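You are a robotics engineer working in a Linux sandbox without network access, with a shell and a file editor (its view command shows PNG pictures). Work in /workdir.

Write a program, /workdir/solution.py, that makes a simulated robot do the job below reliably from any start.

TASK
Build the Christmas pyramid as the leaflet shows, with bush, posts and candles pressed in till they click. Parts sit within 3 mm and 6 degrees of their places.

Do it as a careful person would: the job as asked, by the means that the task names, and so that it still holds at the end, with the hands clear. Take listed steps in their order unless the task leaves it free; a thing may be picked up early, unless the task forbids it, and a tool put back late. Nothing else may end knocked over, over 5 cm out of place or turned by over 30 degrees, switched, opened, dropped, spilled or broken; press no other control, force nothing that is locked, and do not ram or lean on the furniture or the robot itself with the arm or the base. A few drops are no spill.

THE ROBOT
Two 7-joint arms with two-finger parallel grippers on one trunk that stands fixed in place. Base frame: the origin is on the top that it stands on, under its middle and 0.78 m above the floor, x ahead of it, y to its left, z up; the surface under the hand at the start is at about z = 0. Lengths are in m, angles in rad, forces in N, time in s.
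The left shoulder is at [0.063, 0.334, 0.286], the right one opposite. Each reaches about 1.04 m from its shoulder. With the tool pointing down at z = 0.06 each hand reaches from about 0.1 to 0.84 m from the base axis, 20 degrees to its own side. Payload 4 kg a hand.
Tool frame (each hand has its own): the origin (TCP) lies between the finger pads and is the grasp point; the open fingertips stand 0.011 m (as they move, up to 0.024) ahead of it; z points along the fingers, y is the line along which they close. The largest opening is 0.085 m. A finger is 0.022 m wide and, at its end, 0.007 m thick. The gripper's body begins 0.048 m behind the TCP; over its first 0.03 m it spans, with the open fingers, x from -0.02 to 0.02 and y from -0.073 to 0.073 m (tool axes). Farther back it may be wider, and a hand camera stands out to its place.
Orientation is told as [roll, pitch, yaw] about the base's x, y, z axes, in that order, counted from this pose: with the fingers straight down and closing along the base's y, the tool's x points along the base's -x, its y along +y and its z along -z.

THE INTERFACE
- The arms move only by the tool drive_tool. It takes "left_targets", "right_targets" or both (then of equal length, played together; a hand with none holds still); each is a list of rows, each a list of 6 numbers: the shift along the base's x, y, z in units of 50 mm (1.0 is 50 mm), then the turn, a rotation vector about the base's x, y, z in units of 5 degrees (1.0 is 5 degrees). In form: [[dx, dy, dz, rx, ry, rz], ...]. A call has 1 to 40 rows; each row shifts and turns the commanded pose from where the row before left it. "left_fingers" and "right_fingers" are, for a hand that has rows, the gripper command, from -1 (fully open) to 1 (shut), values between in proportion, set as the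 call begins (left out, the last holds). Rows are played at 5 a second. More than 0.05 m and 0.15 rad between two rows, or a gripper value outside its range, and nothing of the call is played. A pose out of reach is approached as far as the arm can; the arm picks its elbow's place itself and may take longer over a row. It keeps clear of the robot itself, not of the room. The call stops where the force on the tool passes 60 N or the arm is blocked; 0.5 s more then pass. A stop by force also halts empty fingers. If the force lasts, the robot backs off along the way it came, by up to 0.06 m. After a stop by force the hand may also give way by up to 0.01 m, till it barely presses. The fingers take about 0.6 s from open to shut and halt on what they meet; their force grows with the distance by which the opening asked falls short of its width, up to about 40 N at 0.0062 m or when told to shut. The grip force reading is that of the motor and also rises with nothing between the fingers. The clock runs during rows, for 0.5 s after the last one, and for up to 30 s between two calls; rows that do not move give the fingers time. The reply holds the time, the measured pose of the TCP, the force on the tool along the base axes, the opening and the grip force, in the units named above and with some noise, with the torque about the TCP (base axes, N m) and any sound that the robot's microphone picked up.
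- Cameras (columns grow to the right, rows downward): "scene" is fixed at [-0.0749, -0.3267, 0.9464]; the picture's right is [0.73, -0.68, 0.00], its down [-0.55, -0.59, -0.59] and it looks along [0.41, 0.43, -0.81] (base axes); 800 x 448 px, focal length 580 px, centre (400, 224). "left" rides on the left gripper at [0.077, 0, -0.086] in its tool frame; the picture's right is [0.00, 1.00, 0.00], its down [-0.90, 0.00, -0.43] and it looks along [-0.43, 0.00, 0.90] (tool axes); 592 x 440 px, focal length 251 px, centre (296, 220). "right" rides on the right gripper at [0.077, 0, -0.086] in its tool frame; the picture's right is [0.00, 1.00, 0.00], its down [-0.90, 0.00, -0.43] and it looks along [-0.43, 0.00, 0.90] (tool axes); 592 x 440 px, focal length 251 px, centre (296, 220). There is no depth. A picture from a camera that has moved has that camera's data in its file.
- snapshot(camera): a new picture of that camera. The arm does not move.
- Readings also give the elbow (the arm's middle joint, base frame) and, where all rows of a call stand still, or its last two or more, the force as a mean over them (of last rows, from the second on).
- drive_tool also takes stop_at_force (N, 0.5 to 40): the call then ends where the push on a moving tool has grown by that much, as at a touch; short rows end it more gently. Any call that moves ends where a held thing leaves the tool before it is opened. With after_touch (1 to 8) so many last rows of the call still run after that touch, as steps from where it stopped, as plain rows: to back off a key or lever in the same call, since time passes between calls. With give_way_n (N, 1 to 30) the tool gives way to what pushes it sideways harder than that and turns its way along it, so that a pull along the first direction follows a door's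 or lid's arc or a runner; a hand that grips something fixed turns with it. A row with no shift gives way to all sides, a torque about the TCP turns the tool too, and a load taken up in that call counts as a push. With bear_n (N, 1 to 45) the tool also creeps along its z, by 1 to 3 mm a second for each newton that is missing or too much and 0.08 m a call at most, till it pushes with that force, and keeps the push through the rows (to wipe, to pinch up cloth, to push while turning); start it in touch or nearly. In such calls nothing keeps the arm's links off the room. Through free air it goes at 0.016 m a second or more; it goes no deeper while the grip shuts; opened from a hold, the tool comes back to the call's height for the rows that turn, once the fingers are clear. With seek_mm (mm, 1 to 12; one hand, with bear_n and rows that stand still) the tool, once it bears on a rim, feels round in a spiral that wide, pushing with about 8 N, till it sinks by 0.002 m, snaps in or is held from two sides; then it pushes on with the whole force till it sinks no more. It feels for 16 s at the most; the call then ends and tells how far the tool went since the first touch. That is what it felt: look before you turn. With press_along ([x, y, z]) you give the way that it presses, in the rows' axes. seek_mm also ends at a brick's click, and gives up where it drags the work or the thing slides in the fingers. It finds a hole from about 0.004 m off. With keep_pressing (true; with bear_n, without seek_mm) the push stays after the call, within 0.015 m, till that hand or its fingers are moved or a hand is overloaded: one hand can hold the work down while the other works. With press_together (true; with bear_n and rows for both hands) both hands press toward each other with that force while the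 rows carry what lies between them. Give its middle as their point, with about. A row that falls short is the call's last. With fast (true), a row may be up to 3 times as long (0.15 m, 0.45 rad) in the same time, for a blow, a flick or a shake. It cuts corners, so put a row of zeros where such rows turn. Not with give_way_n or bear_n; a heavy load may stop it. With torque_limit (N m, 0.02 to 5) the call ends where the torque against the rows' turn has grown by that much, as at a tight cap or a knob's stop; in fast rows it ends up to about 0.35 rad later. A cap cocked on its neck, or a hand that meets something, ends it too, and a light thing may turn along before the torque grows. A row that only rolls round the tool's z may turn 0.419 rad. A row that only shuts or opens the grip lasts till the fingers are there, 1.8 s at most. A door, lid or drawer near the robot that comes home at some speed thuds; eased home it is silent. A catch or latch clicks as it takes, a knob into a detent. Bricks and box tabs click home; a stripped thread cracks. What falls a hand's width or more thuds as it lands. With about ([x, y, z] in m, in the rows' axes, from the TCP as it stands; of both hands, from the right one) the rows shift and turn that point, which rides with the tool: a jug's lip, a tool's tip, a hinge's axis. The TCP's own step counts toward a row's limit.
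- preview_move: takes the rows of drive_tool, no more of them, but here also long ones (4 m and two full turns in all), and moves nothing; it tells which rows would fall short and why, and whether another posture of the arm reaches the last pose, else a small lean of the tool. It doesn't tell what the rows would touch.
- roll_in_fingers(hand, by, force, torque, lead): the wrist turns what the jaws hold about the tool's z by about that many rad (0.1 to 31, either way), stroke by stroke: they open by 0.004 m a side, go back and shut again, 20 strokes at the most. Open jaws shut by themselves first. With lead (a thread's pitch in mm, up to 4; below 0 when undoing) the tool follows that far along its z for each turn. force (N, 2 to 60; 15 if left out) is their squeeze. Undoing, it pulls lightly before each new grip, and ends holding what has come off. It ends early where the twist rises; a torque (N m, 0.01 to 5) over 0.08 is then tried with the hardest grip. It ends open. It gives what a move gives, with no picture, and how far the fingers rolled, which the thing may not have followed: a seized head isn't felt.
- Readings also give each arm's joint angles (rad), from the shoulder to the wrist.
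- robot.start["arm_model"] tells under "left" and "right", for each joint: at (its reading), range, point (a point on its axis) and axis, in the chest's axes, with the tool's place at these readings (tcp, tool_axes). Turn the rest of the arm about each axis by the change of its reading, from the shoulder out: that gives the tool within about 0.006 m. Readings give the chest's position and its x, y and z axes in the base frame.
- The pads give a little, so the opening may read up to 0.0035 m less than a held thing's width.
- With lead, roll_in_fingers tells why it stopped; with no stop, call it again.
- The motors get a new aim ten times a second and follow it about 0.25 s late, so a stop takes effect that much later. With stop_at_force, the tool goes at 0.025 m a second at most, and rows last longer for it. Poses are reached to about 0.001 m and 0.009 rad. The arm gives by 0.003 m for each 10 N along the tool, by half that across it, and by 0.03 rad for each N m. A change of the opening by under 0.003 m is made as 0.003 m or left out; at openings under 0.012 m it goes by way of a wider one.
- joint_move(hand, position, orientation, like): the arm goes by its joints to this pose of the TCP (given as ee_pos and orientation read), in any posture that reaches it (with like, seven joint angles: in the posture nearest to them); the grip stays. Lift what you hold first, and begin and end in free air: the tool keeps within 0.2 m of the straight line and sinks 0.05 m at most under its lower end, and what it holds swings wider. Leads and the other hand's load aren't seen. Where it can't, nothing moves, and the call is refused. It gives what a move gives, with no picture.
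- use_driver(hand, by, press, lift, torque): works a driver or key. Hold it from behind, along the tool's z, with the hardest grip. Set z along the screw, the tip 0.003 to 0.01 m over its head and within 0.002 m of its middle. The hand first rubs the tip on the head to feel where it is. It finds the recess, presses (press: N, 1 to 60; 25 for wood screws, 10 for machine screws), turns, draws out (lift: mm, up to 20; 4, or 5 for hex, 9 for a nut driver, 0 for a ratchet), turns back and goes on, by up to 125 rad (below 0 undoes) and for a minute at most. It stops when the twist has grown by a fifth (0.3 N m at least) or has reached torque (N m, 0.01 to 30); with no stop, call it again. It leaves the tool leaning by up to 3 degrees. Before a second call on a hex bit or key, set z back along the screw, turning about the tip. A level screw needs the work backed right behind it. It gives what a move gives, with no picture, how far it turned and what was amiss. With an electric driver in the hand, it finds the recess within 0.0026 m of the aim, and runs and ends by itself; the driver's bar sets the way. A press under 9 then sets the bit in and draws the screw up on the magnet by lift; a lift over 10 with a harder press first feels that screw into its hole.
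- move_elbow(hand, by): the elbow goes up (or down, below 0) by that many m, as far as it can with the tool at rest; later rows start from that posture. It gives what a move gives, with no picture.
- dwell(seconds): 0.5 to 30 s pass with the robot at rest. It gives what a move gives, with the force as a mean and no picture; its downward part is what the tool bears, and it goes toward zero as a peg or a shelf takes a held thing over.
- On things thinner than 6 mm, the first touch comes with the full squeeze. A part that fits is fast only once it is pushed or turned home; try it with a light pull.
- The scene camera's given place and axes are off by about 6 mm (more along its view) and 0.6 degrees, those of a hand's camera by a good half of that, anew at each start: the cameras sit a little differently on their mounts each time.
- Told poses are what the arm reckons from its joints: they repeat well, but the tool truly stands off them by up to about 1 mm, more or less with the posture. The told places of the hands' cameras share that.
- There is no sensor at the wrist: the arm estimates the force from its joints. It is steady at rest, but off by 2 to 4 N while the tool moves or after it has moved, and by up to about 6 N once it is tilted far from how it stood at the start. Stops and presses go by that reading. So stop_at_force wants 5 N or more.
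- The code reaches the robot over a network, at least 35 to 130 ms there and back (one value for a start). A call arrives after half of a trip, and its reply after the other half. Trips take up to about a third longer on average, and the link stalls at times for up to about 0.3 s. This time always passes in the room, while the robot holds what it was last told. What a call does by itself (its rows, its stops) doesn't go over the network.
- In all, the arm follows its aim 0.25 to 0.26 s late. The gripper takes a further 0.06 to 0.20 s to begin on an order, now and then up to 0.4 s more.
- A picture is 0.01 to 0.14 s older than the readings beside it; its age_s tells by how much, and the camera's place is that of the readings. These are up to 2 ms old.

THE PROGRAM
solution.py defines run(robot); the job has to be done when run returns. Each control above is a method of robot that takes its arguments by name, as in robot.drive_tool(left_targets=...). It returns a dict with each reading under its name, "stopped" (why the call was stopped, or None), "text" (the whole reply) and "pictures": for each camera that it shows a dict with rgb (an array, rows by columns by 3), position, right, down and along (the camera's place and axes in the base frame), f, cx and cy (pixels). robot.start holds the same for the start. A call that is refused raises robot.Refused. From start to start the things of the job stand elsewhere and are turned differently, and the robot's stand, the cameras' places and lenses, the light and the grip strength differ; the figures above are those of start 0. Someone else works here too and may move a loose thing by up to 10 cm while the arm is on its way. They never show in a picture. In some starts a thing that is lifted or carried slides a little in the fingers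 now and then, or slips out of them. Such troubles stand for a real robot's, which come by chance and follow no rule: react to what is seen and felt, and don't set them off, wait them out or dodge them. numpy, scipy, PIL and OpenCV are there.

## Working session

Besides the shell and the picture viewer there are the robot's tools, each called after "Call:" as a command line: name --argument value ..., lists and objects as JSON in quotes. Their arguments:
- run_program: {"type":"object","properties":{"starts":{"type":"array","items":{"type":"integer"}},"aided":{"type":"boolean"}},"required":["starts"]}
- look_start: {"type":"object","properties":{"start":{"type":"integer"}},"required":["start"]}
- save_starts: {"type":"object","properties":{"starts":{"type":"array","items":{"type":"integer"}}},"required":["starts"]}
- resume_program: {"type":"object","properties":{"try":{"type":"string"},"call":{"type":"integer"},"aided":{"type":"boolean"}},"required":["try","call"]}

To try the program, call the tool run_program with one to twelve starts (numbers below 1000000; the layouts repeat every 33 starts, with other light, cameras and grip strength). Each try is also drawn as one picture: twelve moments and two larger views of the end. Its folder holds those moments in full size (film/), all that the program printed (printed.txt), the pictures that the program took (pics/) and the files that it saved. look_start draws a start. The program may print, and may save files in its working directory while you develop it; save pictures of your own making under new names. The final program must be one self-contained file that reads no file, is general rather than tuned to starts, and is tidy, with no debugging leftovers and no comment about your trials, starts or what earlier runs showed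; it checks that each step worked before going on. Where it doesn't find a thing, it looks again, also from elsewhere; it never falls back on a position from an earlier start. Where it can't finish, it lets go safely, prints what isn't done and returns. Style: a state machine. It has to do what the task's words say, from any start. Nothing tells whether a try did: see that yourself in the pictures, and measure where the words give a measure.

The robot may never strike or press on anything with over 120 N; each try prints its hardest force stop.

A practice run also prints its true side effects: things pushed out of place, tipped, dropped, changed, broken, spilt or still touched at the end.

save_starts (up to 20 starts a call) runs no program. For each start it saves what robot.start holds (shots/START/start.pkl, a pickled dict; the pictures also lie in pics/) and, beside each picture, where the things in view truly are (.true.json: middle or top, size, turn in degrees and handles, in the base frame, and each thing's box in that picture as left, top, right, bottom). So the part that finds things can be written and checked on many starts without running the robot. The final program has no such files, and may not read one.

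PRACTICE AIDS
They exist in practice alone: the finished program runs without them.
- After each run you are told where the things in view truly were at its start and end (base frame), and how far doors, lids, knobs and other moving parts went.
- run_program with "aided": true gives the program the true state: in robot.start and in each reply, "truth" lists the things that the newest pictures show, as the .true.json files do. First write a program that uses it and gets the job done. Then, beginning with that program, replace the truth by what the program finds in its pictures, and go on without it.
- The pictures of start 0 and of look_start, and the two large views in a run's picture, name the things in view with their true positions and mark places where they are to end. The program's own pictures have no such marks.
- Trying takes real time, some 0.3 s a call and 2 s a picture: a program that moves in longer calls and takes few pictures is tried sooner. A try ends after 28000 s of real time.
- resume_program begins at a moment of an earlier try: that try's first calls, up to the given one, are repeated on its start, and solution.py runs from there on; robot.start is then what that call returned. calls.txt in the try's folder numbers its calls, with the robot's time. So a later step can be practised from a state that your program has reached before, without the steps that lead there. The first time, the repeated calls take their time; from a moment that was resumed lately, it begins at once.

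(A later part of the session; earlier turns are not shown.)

```bash
cd /workdir; ls; wc -l src/*.py; cat build.sh; cat dev/dry.py
```

```text
build.sh
data
dev
lg.sh
m.py
mont.py
o
pics
runs
shots
solution.py
src
start0
tab.py
v
   115 src/10_geometry.py
    86 src/20_arm.py
   162 src/30_shapes.py
    74 src/40_parts.py
    55 src/45_gripper.py
   200 src/50_vision.py
    28 src/55_calibrate.py
   165 src/58_search.py
   158 src/60_hand.py
   324 src/65_world.py
   293 src/70_plan.py
   185 src/75_measure.py
   533 src/80_job.py
  2378 total
#!/bin/bash
# build.sh            final program
# build.sh dev [stop after N fitted parts [extra.py]]     (resume finds its checkpoint by itself)
cd /workdir
if [ "$1" = dev ]; then
  cat src/*.py dev/harness.py $3 > solution.py
  echo "STOP=${2:-99}" >> solution.py
else cat src/*.py | grep -v '#dev$' > solution.py; fi
python3 -c "import ast;ast.parse(open('solution.py').read())" && wc -l solution.py
# dry run of the state machine with perfect (stubbed) perception: python3 dev/dry.py survey:2 | 014_start7:ck
exec(open('/workdir/dev/off.py').read())
VERB='-v' in sys.argv
def log(*a,detail=False):
    if a[0] in ('PLAN','FAILED','REPLAN','detour','FLATTEN','UNWATCHED','no side view','skipped view','SQUARE','replanning') and (VERB or a[0]!='PLAN' or a[4] is None or a[6]+a[7]>5): print('%.0f'%time.process_time(),' '.join(map(fmt,a))[:170])
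def show(*a,**k): pass
def checkpoint(*a): pass
def from_survey(s):
    f=Fake(s); job=Job(f); cache=f'/workdir/data/world_{s}.pkl'
    if not os.path.exists(cache):
        S=pickle.load(open(f'/workdir/data/survey_{s}.pkl','rb')); H={h.name:h for h in job.hands}
        for h,e in pickle.load(open(f'/workdir/data/mount_{s}.pkl','rb')).items(): H[h].mount.error=e
        for p in S:
            if p['rgb'].ndim<3: p['rgb']=cv2.imdecode(p['rgb'],1)
        V=[View(p,H[p['hand']].mount,p['width']) for p in S if p['tag']=='s']
        F=min(likenesses(FOOT,search(FOOT,V,(.2,.55,-.3,.3),job.world)[0].place),key=lambda p:abs(yaw_of(p)))
        w=job.world; w.add(FOOT,F); w.furnish(find_mat(V,F)); find_missing(w,V,(0.03,0.62,F[1,3]-.55,F[1,3]+.6),[])
        dump_world(w,cache)
    load_world(job.world,cache)
    for t in job.world.things: t.place=shifted(t.place,max(0,-job.world.height(*t.body))*Z)
    return f,job
def dump_world(w,cache): pickle.dump(([(t.kind.name,t.place) for t in w.things],[(sh.solids[0].__dict__,p) for sh,p in w.stands],w.mat[0].solids[0].outline,w.mat[1]),open(cache,'wb'))
def load_world(w,cache):
    things,stands,outline,mp=pickle.load(open(cache,'rb')); K={k.name:k for k in [FOOT,VANE_HOLDER,*STEPS]}
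    w.things=[Thing(K[n],p) for n,p in things]
    w.stands=[(next(r for r in STANDS.values() if r.solids[0].z1==d['z1']),p) for d,p in stands]
    w.furnish((Shape([Prism('mat',outline[:,:2]/MM,-20,0)],50),mp))
def dry(f,job):
    global register,locate,review_loose,track_foot,track_spindle,track_rotor,in_seat,fit_grip,review_fitted,find_missing
    saved=find_missing
    class V:
        def __init__(s,t): s.tool=t
    Hand.look=lambda s:V(s.tool)
    locate=lambda kind,start,*a:Fit(start,.8,200)
    review_loose=register=review_fitted=lambda *a:None
    track_foot=track_spindle=track_rotor=in_seat=lambda *a:True
    def find_missing(w,*a):
        if w.missing(VANE):
            p=job.part.place; m=carry(p,VANE.shape.middle); w.add(VANE,laid(VANE.shape,rest_turn(math.atan2(p[1,0],p[0,0])+.1,-32,11),np.r_[m[:2],w.floor(m,VANE)]))
            t=w.things[-1]; t.place=shifted(t.place,-w.height(*t.body)*Z)
        return []
    fit_grip=lambda w,h,v,p:Fit(h.held,.8,100)
    def shut(s): f.r[s.name+'_grip_width']=job.link.readings[s.name+'_grip_width']=job.plan.grasp.width if job.stance else 0
    Hand.shut=shut
    sink=Hand.sink
    def sink2(s,d,way,force=4):
        if force>10: s.link.clicked=True
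        else: sink(s,d,way,force)
    Hand.sink=sink2
    for h in job.hands:
        h.mount.known=True; T=pose((0.30,0.63*h.side,0.33),tool_turn(math.pi+0.5*h.side)); f.put(h.name,T,h.arm.best(T)[0])
    job.link.readings.update(f.r); job.hand=job.hands[1]; t0=time.process_time()
    job.run(State.CHOOSE); print('sim %.0f cpu %.0f calls %d'%(f.t,time.process_time()-t0,DEV['calls']))
if __name__=='__main__': dry(*from_survey(int(sys.argv[1])))
```

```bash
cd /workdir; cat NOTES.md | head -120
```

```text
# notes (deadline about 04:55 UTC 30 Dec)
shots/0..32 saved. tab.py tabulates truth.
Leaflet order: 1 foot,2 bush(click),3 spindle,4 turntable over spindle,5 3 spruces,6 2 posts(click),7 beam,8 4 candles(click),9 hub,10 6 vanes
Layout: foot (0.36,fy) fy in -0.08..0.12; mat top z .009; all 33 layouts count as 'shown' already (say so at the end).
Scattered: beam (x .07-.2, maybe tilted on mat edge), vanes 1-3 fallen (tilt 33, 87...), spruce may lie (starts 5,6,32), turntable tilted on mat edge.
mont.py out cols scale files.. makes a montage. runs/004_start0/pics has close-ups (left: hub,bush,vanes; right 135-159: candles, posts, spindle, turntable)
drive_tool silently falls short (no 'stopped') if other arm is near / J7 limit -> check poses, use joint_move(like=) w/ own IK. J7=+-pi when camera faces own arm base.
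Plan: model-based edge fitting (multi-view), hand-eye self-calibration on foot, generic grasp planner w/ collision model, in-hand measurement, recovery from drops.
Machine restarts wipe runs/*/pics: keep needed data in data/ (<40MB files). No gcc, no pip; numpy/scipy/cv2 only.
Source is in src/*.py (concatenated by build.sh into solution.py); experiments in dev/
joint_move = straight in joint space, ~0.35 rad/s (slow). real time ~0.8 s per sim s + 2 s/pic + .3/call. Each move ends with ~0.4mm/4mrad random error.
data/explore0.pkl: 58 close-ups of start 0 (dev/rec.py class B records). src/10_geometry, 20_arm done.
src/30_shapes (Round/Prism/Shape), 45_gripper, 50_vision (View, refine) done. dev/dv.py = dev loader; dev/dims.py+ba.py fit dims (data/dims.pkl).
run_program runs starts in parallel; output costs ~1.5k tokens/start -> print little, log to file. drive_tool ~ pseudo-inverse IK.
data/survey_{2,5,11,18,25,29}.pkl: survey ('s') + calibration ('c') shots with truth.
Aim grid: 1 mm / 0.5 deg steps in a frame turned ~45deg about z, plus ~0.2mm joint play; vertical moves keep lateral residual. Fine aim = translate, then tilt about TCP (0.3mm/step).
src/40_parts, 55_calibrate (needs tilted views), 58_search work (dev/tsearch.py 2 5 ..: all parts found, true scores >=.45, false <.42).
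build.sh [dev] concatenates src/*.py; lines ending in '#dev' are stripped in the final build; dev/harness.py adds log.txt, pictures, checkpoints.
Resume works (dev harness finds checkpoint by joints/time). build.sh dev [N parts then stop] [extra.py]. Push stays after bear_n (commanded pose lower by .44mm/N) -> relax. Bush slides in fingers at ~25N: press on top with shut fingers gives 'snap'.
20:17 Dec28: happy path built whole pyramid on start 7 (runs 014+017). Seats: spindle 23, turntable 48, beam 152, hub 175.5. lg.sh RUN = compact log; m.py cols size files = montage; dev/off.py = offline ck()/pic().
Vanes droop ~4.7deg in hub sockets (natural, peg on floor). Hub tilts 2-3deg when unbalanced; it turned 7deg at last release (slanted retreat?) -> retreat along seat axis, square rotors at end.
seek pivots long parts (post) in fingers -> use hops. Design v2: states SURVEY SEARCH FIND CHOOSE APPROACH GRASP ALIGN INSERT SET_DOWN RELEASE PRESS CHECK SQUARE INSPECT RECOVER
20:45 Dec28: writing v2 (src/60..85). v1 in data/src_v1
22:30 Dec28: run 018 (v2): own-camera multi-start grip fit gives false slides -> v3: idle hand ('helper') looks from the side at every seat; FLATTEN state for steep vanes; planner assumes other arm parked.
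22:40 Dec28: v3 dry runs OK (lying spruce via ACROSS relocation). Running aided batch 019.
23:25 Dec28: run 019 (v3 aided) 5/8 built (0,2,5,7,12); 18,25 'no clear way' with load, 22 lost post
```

```bash
cd /workdir; cat src/10_geometry.py src/20_arm.py src/30_shapes.py src/40_parts.py src/45_gripper.py
```

```text
import enum
import functools
import heapq
import itertools
import math
import re
from dataclasses import dataclass, field, replace

import cv2
import numpy as np
from scipy import ndimage
from scipy.spatial.transform import Rotation

MM = 0.001
DEG = math.pi / 180
X, Y, Z = np.eye(3)
HANDS = ("left", "right")
DOWN = np.diag([-1.0, 1.0, -1.0])


# ---------------------------------------------------------------- rigid motions

def unit(v):
    v = np.asarray(v, float)
    return v / np.maximum(np.linalg.norm(v, axis=-1, keepdims=True), 1e-12)


def wrap(angle, period=2 * math.pi):
    return (angle + period / 2) % period - period / 2


def turn(vector):
    """Rotation matrix of a rotation vector."""
    return cv2.Rodrigues(np.asarray(vector, float).reshape(3, 1))[0]


def rotvec(matrix):
    return Rotation.from_matrix(matrix[:3, :3]).as_rotvec()


def pose(position=(0, 0, 0), rotation=None):
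    out = np.eye(4)
    out[:3, 3] = position
    if rotation is not None:
        out[:3, :3] = rotation
    return out


def inverse(t):
    return pose(-t[:3, :3].T @ t[:3, 3], t[:3, :3].T)


def carry(t, points):
    return np.asarray(points) @ t[:3, :3].T + t[:3, 3]


def shifted(t, by):
    return pose(t[:3, 3] + by, t[:3, :3])


def difference(a, b):
    """The shift and the rotation vector that take one pose to another."""
    return np.r_[b[:3, 3] - a[:3, 3], rotvec(b[:3, :3] @ a[:3, :3].T)]


def nudge(place, step, pivot):
    """A pose moved by a shift and by a turn about a point."""
    rotation = turn(step[3:])
    return pose(pivot + step[:3] + rotation @ (place[:3, 3] - pivot), rotation @ place[:3, :3])


def between(a, b, share):
    return nudge(a, share * difference(a, b), a[:3, 3])


def gap(a, b):
    """Distance and angle from one pose to another."""
    cosine = (np.trace(b[:3, :3] @ a[:3, :3].T) - 1) / 2
    return float(np.linalg.norm(b[:3, 3] - a[:3, 3])), math.acos(min(1.0, max(-1.0, cosine)))


def swing(a, b):
    """The least rotation that takes direction a to direction b."""
    axis = np.cross(a, b)
    if np.linalg.norm(axis) < 1e-9:
        axis = 1e-12 * np.cross(a, X if abs(a[0]) < 0.9 else Y)
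    return turn(axis / np.linalg.norm(axis) * math.atan2(np.linalg.norm(axis), np.dot(a, b)))


def yaw_of(t):
    return math.atan2(t[1, 0] - t[0, 1], t[0, 0] + t[1, 1])


def lean_of(t):
    return math.acos(min(1.0, max(-1.0, t[2, 2])))


def level(vector):
    return vector * np.array([1.0, 1.0, 0.0])


def spun_like(place, other):
    """A pose turned about its own z so as to come as near as it can to another's orientation."""
    return pose(place[:3, 3], swing(other[:3, 2], place[:3, 2]) @ other[:3, :3])


def segment_distance(points, a, b):
    share = np.clip((points - a) @ (b - a) / ((b - a) @ (b - a)), 0, 1)
    return np.linalg.norm(points - a - np.outer(share, b - a), axis=1)


def tool_turn(yaw=0.0, pitch=0.0, roll=0.0):
    """Tool orientation; a positive pitch lifts the camera's side."""
    return turn(Z * yaw) @ turn(Y * pitch) @ turn(X * roll) @ DOWN


# ---------------------------------------------------------------- arm kinematics

def spin_z(a):
    c, s, zero = np.cos(a), np.sin(a), np.zeros_like(a)
    return np.stack([c, -s, zero, s, c, zero, zero, zero, zero + 1], -1).reshape(*np.shape(a), 3, 3)


def spin_y(a):
    c, s, zero = np.cos(a), np.sin(a), np.zeros_like(a)
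    return np.stack([c, zero, s, zero, zero + 1, zero, -s, zero, c], -1).reshape(*np.shape(a), 3, 3)


class Kinematics:
    """An arm with a ball shoulder, an elbow and a ball wrist, sized from the robot's arm model."""

    SWIVELS = np.linspace(-1.2, 1.2, 13)

    def __init__(self, model, chest):
        now, points, axes = np.eye(4), [], []
        for at, point, axis in zip(model["at"], model["point"], model["axis"]):
            points.append(carry(now, point))
            axes.append(now[:3, :3] @ axis)
            back = turn(-at * unit(axis))
            now = now @ pose(point - back @ point, back)
        tcp = carry(now, model["tcp"])
        self.sign = np.sign([a[1] + a[2] for a in axes])
        self.shoulder = np.array([points[0][0], points[0][1], points[1][2]]) + chest
        self.upper = points[3][2] - points[1][2]
        self.fore = points[5][2] - points[3][2]
        self.hand = tcp[2] - points[5][2]
        self.rest = now[:3, :3] @ np.array(model["tool_axes"]).T
        self.low, self.high = np.array(model["range"]).T

    def forward(self, joints):
        """Elbow, wrist and tool pose at these joint angles."""
        q = np.asarray(joints) * self.sign
        r = spin_z(q[0]) @ spin_y(q[1])
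        elbow = self.shoulder + self.upper * r[:, 2]
        r = r @ spin_z(q[2]) @ spin_y(q[3])
        wrist = elbow + self.fore * r[:, 2]
        r = r @ spin_z(q[4]) @ spin_y(q[5]) @ spin_z(q[6])
        return elbow, wrist, pose(wrist + self.hand * r[:, 2], r @ self.rest)

    def postures(self, tool, swivels=SWIVELS):
        """Joint angles that reach a tool pose, and their costs (infinite beyond the limits)."""
        wrist = tool[:3, 3] - self.hand * tool[:3, 2]
        line = wrist - self.shoulder
        span = np.linalg.norm(line)
        bend = (span ** 2 - self.upper ** 2 - self.fore ** 2) / (2 * self.upper * self.fore)
        if abs(bend) > 0.97:
            return np.zeros((1, 7)), np.array([np.inf])
        line = line / span
        rise = math.acos((self.upper ** 2 + span ** 2 - self.fore ** 2) / (2 * self.upper * span))
        up = unit(Z - line * line[2])
        swivel = np.tile(swivels, 4)
        back = np.repeat([1.0, 1.0, -1.0, -1.0], len(swivels))
        flip = np.repeat([1.0, -1.0, 1.0, -1.0], len(swivels))
        upper = math.cos(rise) * line + math.sin(rise) * (
            np.outer(np.cos(swivel), up) + np.outer(np.sin(swivel), np.cross(line, up)))
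        q1 = np.arctan2(back * upper[:, 1], back * upper[:, 0])
        q2 = back * np.arccos(upper[:, 2])
        r = spin_z(q1) @ spin_y(q2)
        fore = np.einsum("nji,nj->ni", r, wrist - self.shoulder - self.upper * upper)
        q3 = np.arctan2(fore[:, 1], fore[:, 0])
        q4 = np.full_like(q1, math.acos(bend))
        r = (r @ spin_z(q3) @ spin_y(q4)).transpose(0, 2, 1) @ tool[:3, :3] @ self.rest.T
        q5 = np.arctan2(flip * r[:, 1, 2], flip * r[:, 0, 2])
        q6 = flip * np.arccos(np.clip(r[:, 2, 2], -1, 1))
        q7 = np.arctan2(flip * r[:, 2, 1], -flip * r[:, 2, 0])
        q = np.stack([q1, q2, q3, q4, q5, q6, q7], 1) * self.sign
        room = np.minimum(q - self.low, self.high - q)
        room[:, 3] *= 3
        cost = (swivel ** 2 + 0.15 * q3 ** 2 + 0.1 * q5 ** 2 + 6 * np.maximum(0, 1 - q4) ** 2
                + 8 * (np.maximum(0, 0.5 - room) ** 2).sum(1) + 12 * np.maximum(0, 0.45 - abs(q6)) ** 2)
        return q, np.where(room.min(1) > 0.12, cost, np.inf)

    def best(self, tool):
        q, cost = self.postures(tool)
        return q[cost.argmin()], float(cost.min())

    def nearest(self, tool, joints):
        """The posture for a tool pose that lies next to these joint angles, if there is one."""
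        q, cost = self.postures(tool)
        change = np.where(np.isfinite(cost), np.linalg.norm(q - joints, axis=1), np.inf)
        return q[change.argmin()] if change.min() < 1.8 else None

# ---------------------------------------------------------------- solids

SIDES = 16


def circle(count):
    angle = np.arange(count) * 2 * math.pi / count
    return np.stack([np.cos(angle), np.sin(angle), 0 * angle], 1)


def steps(length, spacing):
    count = max(1, round(length / spacing))
    return (np.arange(count) + 0.5) / count


class Round:
    """A cylinder or cone along z, perhaps bored; sizes in mm."""

    def __init__(self, paint, z0, z1, r0, r1=None, bore=0.0, at=(0, 0), rims=(True, True)):
        self.paint, self.rims = paint, rims
        self.z0, self.z1, self.r0, self.bore = z0 * MM, z1 * MM, r0 * MM, bore * MM
        self.r1 = self.r0 if r1 is None else r1 * MM
        self.at = np.array([at[0], at[1], 0.0]) * MM
        self.slope = (self.r0 - self.r1) / (self.z1 - self.z0)

    def planes(self):
        side = circle(SIDES) + self.slope * Z
        reach = side @ self.at + self.r0 * math.cos(math.pi / SIDES) + self.slope * self.z0
        norm = math.hypot(1, self.slope)
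        return np.r_[side / norm, [Z, -Z]], np.r_[reach / norm, self.z1, -self.z0]

    def edges(self, spacing):
        """Rows of point, tangent and the normals of the two faces that meet there."""
        for z, radius, face, drawn in ((self.z0, self.r0, -Z, self.rims[0]), (self.z1, self.r1, Z, self.rims[1])):
            for r, bored in ((radius, False), (self.bore, True)):
                if drawn and r > 1.2 * MM:
                    out = circle(int(np.clip(2 * math.pi * r / spacing, 10, 90)))
                    flat = np.tile(face, (len(out), 1))
                    yield np.stack([self.at + z * Z + r * out, np.cross(Z, out), flat,
                                    flat if bored else unit(out + self.slope * Z)], 1)

    def flanks(self, spacing):
        """Rows of axis point, radius and slope, from which the outline is found for any eye."""
        share = steps(self.z1 - self.z0, spacing)
        return np.c_[self.at + np.outer(self.z0 + share * (self.z1 - self.z0), Z),
                     self.r0 + share * (self.r1 - self.r0), np.full(len(share), self.slope)]

    def skin(self, spacing):
        levels = np.linspace(0, 1, 2 + int((self.z1 - self.z0) / spacing))
        rings = [(self.z0 + s * (self.z1 - self.z0), self.r0 + s * (self.r1 - self.r0)) for s in levels]
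        rings += [(self.z1, r) for r in np.arange(self.r1 - spacing, self.bore, -spacing)]
        return np.concatenate([self.at + z * Z + r * circle(6 + int(2 * math.pi * r / spacing)) for z, r in rings])


class Prism:
    """A convex outline (counterclockwise) drawn up along the z of a frame; sizes in mm."""

    def __init__(self, paint, outline, z0, z1, frame=None, hole=None):
        self.paint, self.z0, self.z1 = paint, z0 * MM, z1 * MM
        self.frame = np.eye(4) if frame is None else frame
        self.outline = np.c_[np.array(outline) * MM, np.zeros(len(outline))]
        self.hole = None if hole is None else np.c_[np.array(hole) * MM, np.zeros(len(hole))]
        self.out = np.cross(unit(np.roll(self.outline, -1, 0) - self.outline), Z)

    def planes(self):
        normals = np.r_[self.out, [Z, -Z]] @ self.frame[:3, :3].T
        return normals, np.r_[(self.out * self.outline).sum(1), self.z1, -self.z0] + normals @ self.frame[:3, 3]

    def edges(self, spacing):
        lines = []
        for i, (a, b) in enumerate(zip(self.outline, np.roll(self.outline, -1, 0))):
            lines += [(a + self.z0 * Z, b + self.z0 * Z, -Z, self.out[i]),
                      (a + self.z1 * Z, b + self.z1 * Z, Z, self.out[i])]
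            if self.z1 - self.z0 > 4 * MM:
                lines.append((a + self.z0 * Z, a + self.z1 * Z, self.out[i - 1], self.out[i]))
        if self.hole is not None:
            lines += [(a + self.z1 * Z, b + self.z1 * Z, Z, Z) for a, b in zip(self.hole, np.roll(self.hole, -1, 0))]
        for a, b, n1, n2 in lines:
            points = carry(self.frame, a + np.outer(steps(np.linalg.norm(b - a), spacing), b - a))
            rest = np.array([unit(b - a), n1, n2]) @ self.frame[:3, :3].T
            yield np.concatenate([points[:, None], np.tile(rest, (len(points), 1, 1))], 1)

    def flanks(self, spacing):
        return np.zeros((0, 5))

    def skin(self, spacing):
        middle = self.outline.mean(0)
        rim = np.concatenate([np.linspace(a, b, 1 + int(np.linalg.norm(b - a) / spacing), endpoint=False)
                              for a, b in zip(self.outline, np.roll(self.outline, -1, 0))])
        levels = np.linspace(self.z0, self.z1, 2 + int((self.z1 - self.z0) / spacing))
        inner = middle + (rim[::2] - middle) * 0.4 + self.z1 * Z
        return carry(self.frame, np.concatenate([rim + z * Z for z in levels] + [inner]))


def turned(paint, profile):
    """The smooth run of cones through these heights and radii."""
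    return [Round(paint, z0, z1, r0, r1, rims=(False, False)) for (z0, r0), (z1, r1) in itertools.pairwise(profile)]


def rect(x0, x1, y0, y1):
    return [(x0, y0), (x1, y0), (x1, y1), (x0, y1)]


class Shape:
    """A rigid thing made of convex solids."""

    def __init__(self, solids, spacing=2.0, paint=None):
        self.solids, spacing = solids, spacing * MM
        edges = [(e, s.paint) for s in solids for e in s.edges(spacing)]
        flanks = [(s.flanks(spacing), s.paint) for s in solids]
        self.edges = np.concatenate([e for e, _ in edges])
        self.flanks = np.concatenate([f for f, _ in flanks])
        self.paints = np.array([p for rows, p in edges + flanks + flanks for _ in rows])
        self.palette, counts = np.unique(self.paints, return_counts=True)
        self.main_paint = paint or self.palette[counts.argmax()]
        planes = [s.planes() for s in solids]
        self.normals = np.concatenate([n for n, _ in planes])
        self.reaches = np.concatenate([r for _, r in planes])
        self.firsts = np.cumsum([0] + [len(r) for _, r in planes[:-1]])
        self.skin, self.sparse = (np.concatenate([s.skin(pitch) for s in solids]) for pitch in (5 * MM, 20 * MM))
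        self.middle = (self.skin.min(0) + self.skin.max(0)) / 2
        self.radius = np.linalg.norm(self.skin - self.middle, axis=1).max()

    def distance(self, points):
        """A lower bound of each point's distance from the shape; negative inside."""
        return np.maximum.reduceat(points @ self.normals.T - self.reaches, self.firsts, 1).min(1)

    def hides(self, points, eye):
        """Whether the shape stands between each point and the eye."""
        ray = eye - points
        depth = self.reaches - 0.15 * MM - points @ self.normals.T
        rate = ray @ self.normals.T
        cross = depth / np.where(abs(rate) < 1e-12, 1e-12, rate)
        enter = np.maximum.reduceat(np.where(rate < -1e-12, cross, 0), self.firsts, 1)
        leave = np.minimum.reduceat(np.where(rate < -1e-12, 1, cross), self.firsts, 1)
        return (np.maximum(enter, 0) < np.minimum(leave, 1)).any(1)

    def contour(self, eye):
        """Edge points that an eye sees, with tangents, outward directions (zero on creases) and paints."""
        point, tangent, n1, n2 = self.edges.transpose(1, 0, 2)
        front1, front2 = ((eye - point) * n1).sum(1) > 0, ((eye - point) * n2).sum(1) > 0
        points, tangents, seen = [point], [tangent], [front1 | front2]
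        outward = [(n1 + n2) * (front1 != front2)[:, None]]
        axis, radius, slope = self.flanks[:, :3], self.flanks[:, 3], self.flanks[:, 4]
        look = eye - axis
        cosine = (radius - slope * look[:, 2]) / np.maximum(np.hypot(look[:, 0], look[:, 1]), 1e-9)
        for side in (-1, 1):
            angle = np.arctan2(look[:, 1], look[:, 0]) + side * np.arccos(np.clip(cosine, -1, 1))
            out = np.stack([np.cos(angle), np.sin(angle), 0 * angle], 1)
            points.append(axis + radius[:, None] * out)
            tangents.append(unit(Z - slope[:, None] * out))
            outward.append(out + slope[:, None] * Z)
            seen.append(abs(cosine) < 1)
        points, keep = np.concatenate(points), np.flatnonzero(np.concatenate(seen))
        keep = keep[~self.hides(points[keep], eye)]
        return points[keep], np.concatenate(tangents)[keep], np.concatenate(outward)[keep], self.paints[keep]


def middles(bodies):
    """The middles of some bodies; a body is a shape with its pose."""
    return np.array([place[:3, :3] @ shape.middle + place[:3, 3] for shape, place in bodies]).reshape(-1, 3)

# ---------------------------------------------------------------- the kit (sizes in mm, origin under the middle)

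MAT_TOP = 9 * MM
POST_SOCKETS = [(0, 68), (0, -68)]
CANDLE_CUPS = [(69.4, 54.2), (69.4, -54.2), (-69.4, 54.2), (-69.4, -54.2)]
SPRUCE_RINGS = [tuple(36 * c[:2]) for c in circle(3)]
VANE_SOCKETS = [pose(20 * MM * c, turn(Z * k * 60 * DEG)) for k, c in enumerate(circle(6))]
BLADE_FRAME = pose((0, 0, 19.3 * MM), turn(X * 30 * DEG))
BLADE_FLIP = BLADE_FRAME @ pose(rotation=turn(X * math.pi)) @ inverse(BLADE_FRAME)
BLADE = [(29.8, 11.2), (88, 21.2), (93.7, 19.7), (98, 15.7), (100, 10.5)]


@dataclass(eq=False)
class Kind:
    name: str
    shape: Shape
    count: int
    folds: int                  # turns about z that look alike; 0 for a round thing
    rests: tuple = ((0, 0),)    # roll and pitch in degrees at which it can lie on a level top
    held_rests: int = 0         # how many of the first rests need a stand

    @property
    def spare_rests(self):
        return self.rests[self.held_rests:][:2 - self.held_rests]

    def turns(self, round_steps=24):
        count = self.folds or round_steps
        return [pose(rotation=turn(Z * k * 2 * math.pi / count)) for k in range(count)]


FOOT = Kind("foot", Shape(
    [Round("brass", 0, 5.7, 110, rims=(False, True)), Round("dark", 5.7, 20, 108, 105, rims=(False, True)),
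     Round("dark", 20, 28, 14.5, bore=10.1)]
    + [Round("wood", 20, 30, 11.6, bore=4.9, at=at) for at in POST_SOCKETS]
    + [Round("brass", 20, 31, 9.6, bore=6.9, at=at) for at in CANDLE_CUPS]
    + [Round("brass", 20, 22, 11.5, 16.5, at=at, rims=(False, True)) for at in CANDLE_CUPS], 2.5, "dark"), 1, 2)
BUSH = Kind("bush", Shape([Round("brass", 0, 23, 9.9, bore=3.8)], 1.5), 1, 0, ((0, 0), (0, 90)))
SPINDLE = Kind("spindle", Shape([Round("steel", 0, 152.5, 3.65), Round("steel", 22, 25, 9),
                                 Round("steel", 152.5, 176, 2.4)], 1.5), 1, 0, ((0, 0), (0, 92.5)), 1)
TURNTABLE = Kind("turntable", Shape(
    [Round("white", 0, 6, 52), Round("wood", 6, 28, 10, bore=3.9)]
    + [Round("wood", 6, 12, 12.5, bore=9.2, at=at) for at in SPRUCE_RINGS], 2, "white"), 1, 3)
SPRUCE = Kind("spruce", Shape([Round("dark", 0, 13, 8.4), Round("green", 13, 26, 12.6, 8.3),
                               Round("green", 26, 39, 11.2, 5.6), Round("green", 39, 58, 8.3, 0.6)], 1.5),
              3, 0, ((0, 0), (0, 97)))
POST = Kind("post", Shape(
    [Round("wood", 0, 10, 4.6), Round("wood", 10, 12.8, 8.35, rims=(True, False)), Round("red", 12.8, 16.3, 8.6)]
    + turned("wood", [(16.3, 8.35), (23.5, 6.5), (31, 8.2), (50, 7.4), (92, 7.4), (111.5, 8.1), (117, 6.5), (124.9, 8.35)])
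    + [Round("red", 124.9, 128.4, 8.6), Round("wood", 128.4, 131.6, 8.35, rims=(False, True)),
       Round("wood", 131.6, 147, 3.2)]), 2, 0, ((0, 0), (0, 90)), 1)
BEAM = Kind("beam", Shape([Prism("dark", rect(-85, 85, -13, 13), 0, 11)]
                          + [Round("dark", 10, 11, r, at=(x, 0), rims=(False, True))
                             for x, r in ((-68, 3.8), (0, 4.5), (68, 3.8))]), 1, 2)
CANDLE = Kind("candle", Shape([Round("red", 0, 62.5, 6.8), Round("red", 62.5, 70, 6.8, 2, rims=(False, False))], 1.5),
              4, 0, ((0, 0), (0, 90)))
HUB = Kind("hub", Shape(
    [Round("red", 0, 6, 29), Round("red", 6, 36, 8.6, bore=3.0)]
    + [Prism("red", rect(-7.4, 7.4, -6.4, 6.4), 6, 18, frame, rect(-5.3, 5.3, -4.25, 4.25)) for frame in VANE_SOCKETS],
    1.5), 1, 6)
VANE = Kind("vane", Shape(
    [Prism("wood", rect(-5, 5, -3.9, 3.9), 0, 13), Prism("wood", rect(-5, 35.7, -3.95, 3.95), 13, 24.1),
     Prism("wood", [(x, -y) for x, y in BLADE] + BLADE[::-1], -0.7, 0.7, BLADE_FRAME)],
    1.5), 6, 1, ((0, 2.5), (-32, 11), (-50, 4), (-68, 0), (-87, -8), (150, 0)), 1)
VANE_HOLDER = Kind("vane holder", Shape([Prism("wood", rect(-8.2, 8.2, -7.4, 7.4), 0, 12, None, rect(-5.2, 5.2, -4.2, 4.2))],
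                                        1.5), 6, 2)
STANDS = {kind: Shape([Round("wood", 0, height, radius)])
          for kind, height, radius in ((SPINDLE, 16, 12), (POST, 9, 12), (CANDLE, 7, 11.6))}


@functools.cache
def stood(kind):
    """A slim part together with the stand that it comes in."""
    return Kind(kind.name, Shape(kind.shape.solids + STANDS[kind].solids, 2, kind.shape.main_paint), kind.count, 0)

# ---------------------------------------------------------------- the hand (tool frame)

LENS = pose((0.0768, 0.0, -0.0858), np.array([[0, -0.9026, -0.4305], [1, 0, 0], [0, -0.4305, 0.9026]]))
WIDEST = 0.085
SIDEWAYS = pose(rotation=np.array([Y, Z, X]).T)


def fingertip(opening):
    """How far the fingertips stand ahead of the TCP."""
    return math.sqrt(0.0565 ** 2 - (opening / 2 - 0.005) ** 2) - 0.0322


def bar(a, b, radius):
    """The outline of a link between two pivots."""
    along = unit(np.subtract(b, a)) * radius
    side = np.array([-along[1], along[0]])
    corners = [(-1, -0.5), (-0.5, -1), (0.5, -1), (1, -0.5), (1, 0.5), (0.5, 1), (-0.5, 1), (-1, 0.5)]
    return [(b if u > 0 else a) + u * along + v * side for u, v in corners]


@functools.cache
def hand_solids(half):
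    """The fingers, the body and the camera, with the pads `half` mm from the middle."""
    tip = fingertip(2 * half * MM) / MM
    bend = math.acos((half - 5) / 56.5) - math.acos(37.5 / 56.5) - 0.13
    crank = (30.6 + 31.8 * math.cos(bend), -83.1 + 31.8 * math.sin(bend))
    outer, inner = (half + 25.7, tip - 51), (half + 7.8, tip - 44.6)
    fingers = []
    for frame in (SIDEWAYS, pose(rotation=turn(Z * math.pi)) @ SIDEWAYS):
        fingers += [Prism("pad", rect(half, half + 7.5, tip - 38, tip), -11, 11, frame),
                    Prism("pad", [(half + 7, tip - 48), outer, (half + 12, tip - 24), (half + 7, tip - 18)], -8, 8, frame),
                    Prism("pad", bar(crank, outer, 7), -13.5, 13.5, frame),
                    Prism("pad", bar((12.7, -76.6), inner, 6), -19.5, 19.5, frame)]
    body = [Prism("pad", rect(-20, 20, -38, 38), -80, -62), Prism("pad", rect(-31, 31, -40, 40), -100, -78),
            Round("pad", -145, -100, 40), Round("pad", -240, -145, 44), Round("pad", -350, -240, 60)]
    camera = [Prism("pad", rect(-22, 22, -16, 16), -27, 3, LENS), Prism("pad", rect(30, 70, -10, 10), -125, -100),
              Prism("pad", rect(-58, -25, -20, 20), -118, -74), Prism("pad", rect(25, 75, -49, 49), -168, -133)]
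    return fingers, body, camera


@functools.cache
def hand_shape(half):
    return Shape(sum(hand_solids(half), []), 8)


def half_mm(opening):
    return round(min(opening, WIDEST) / (2 * MM))


@functools.cache
def jaws_shape(half):
    """The part of the hand that its own camera sees."""
    fingers, body, _ = hand_solids(half)
    return Shape(fingers + body[:2], 8)
```

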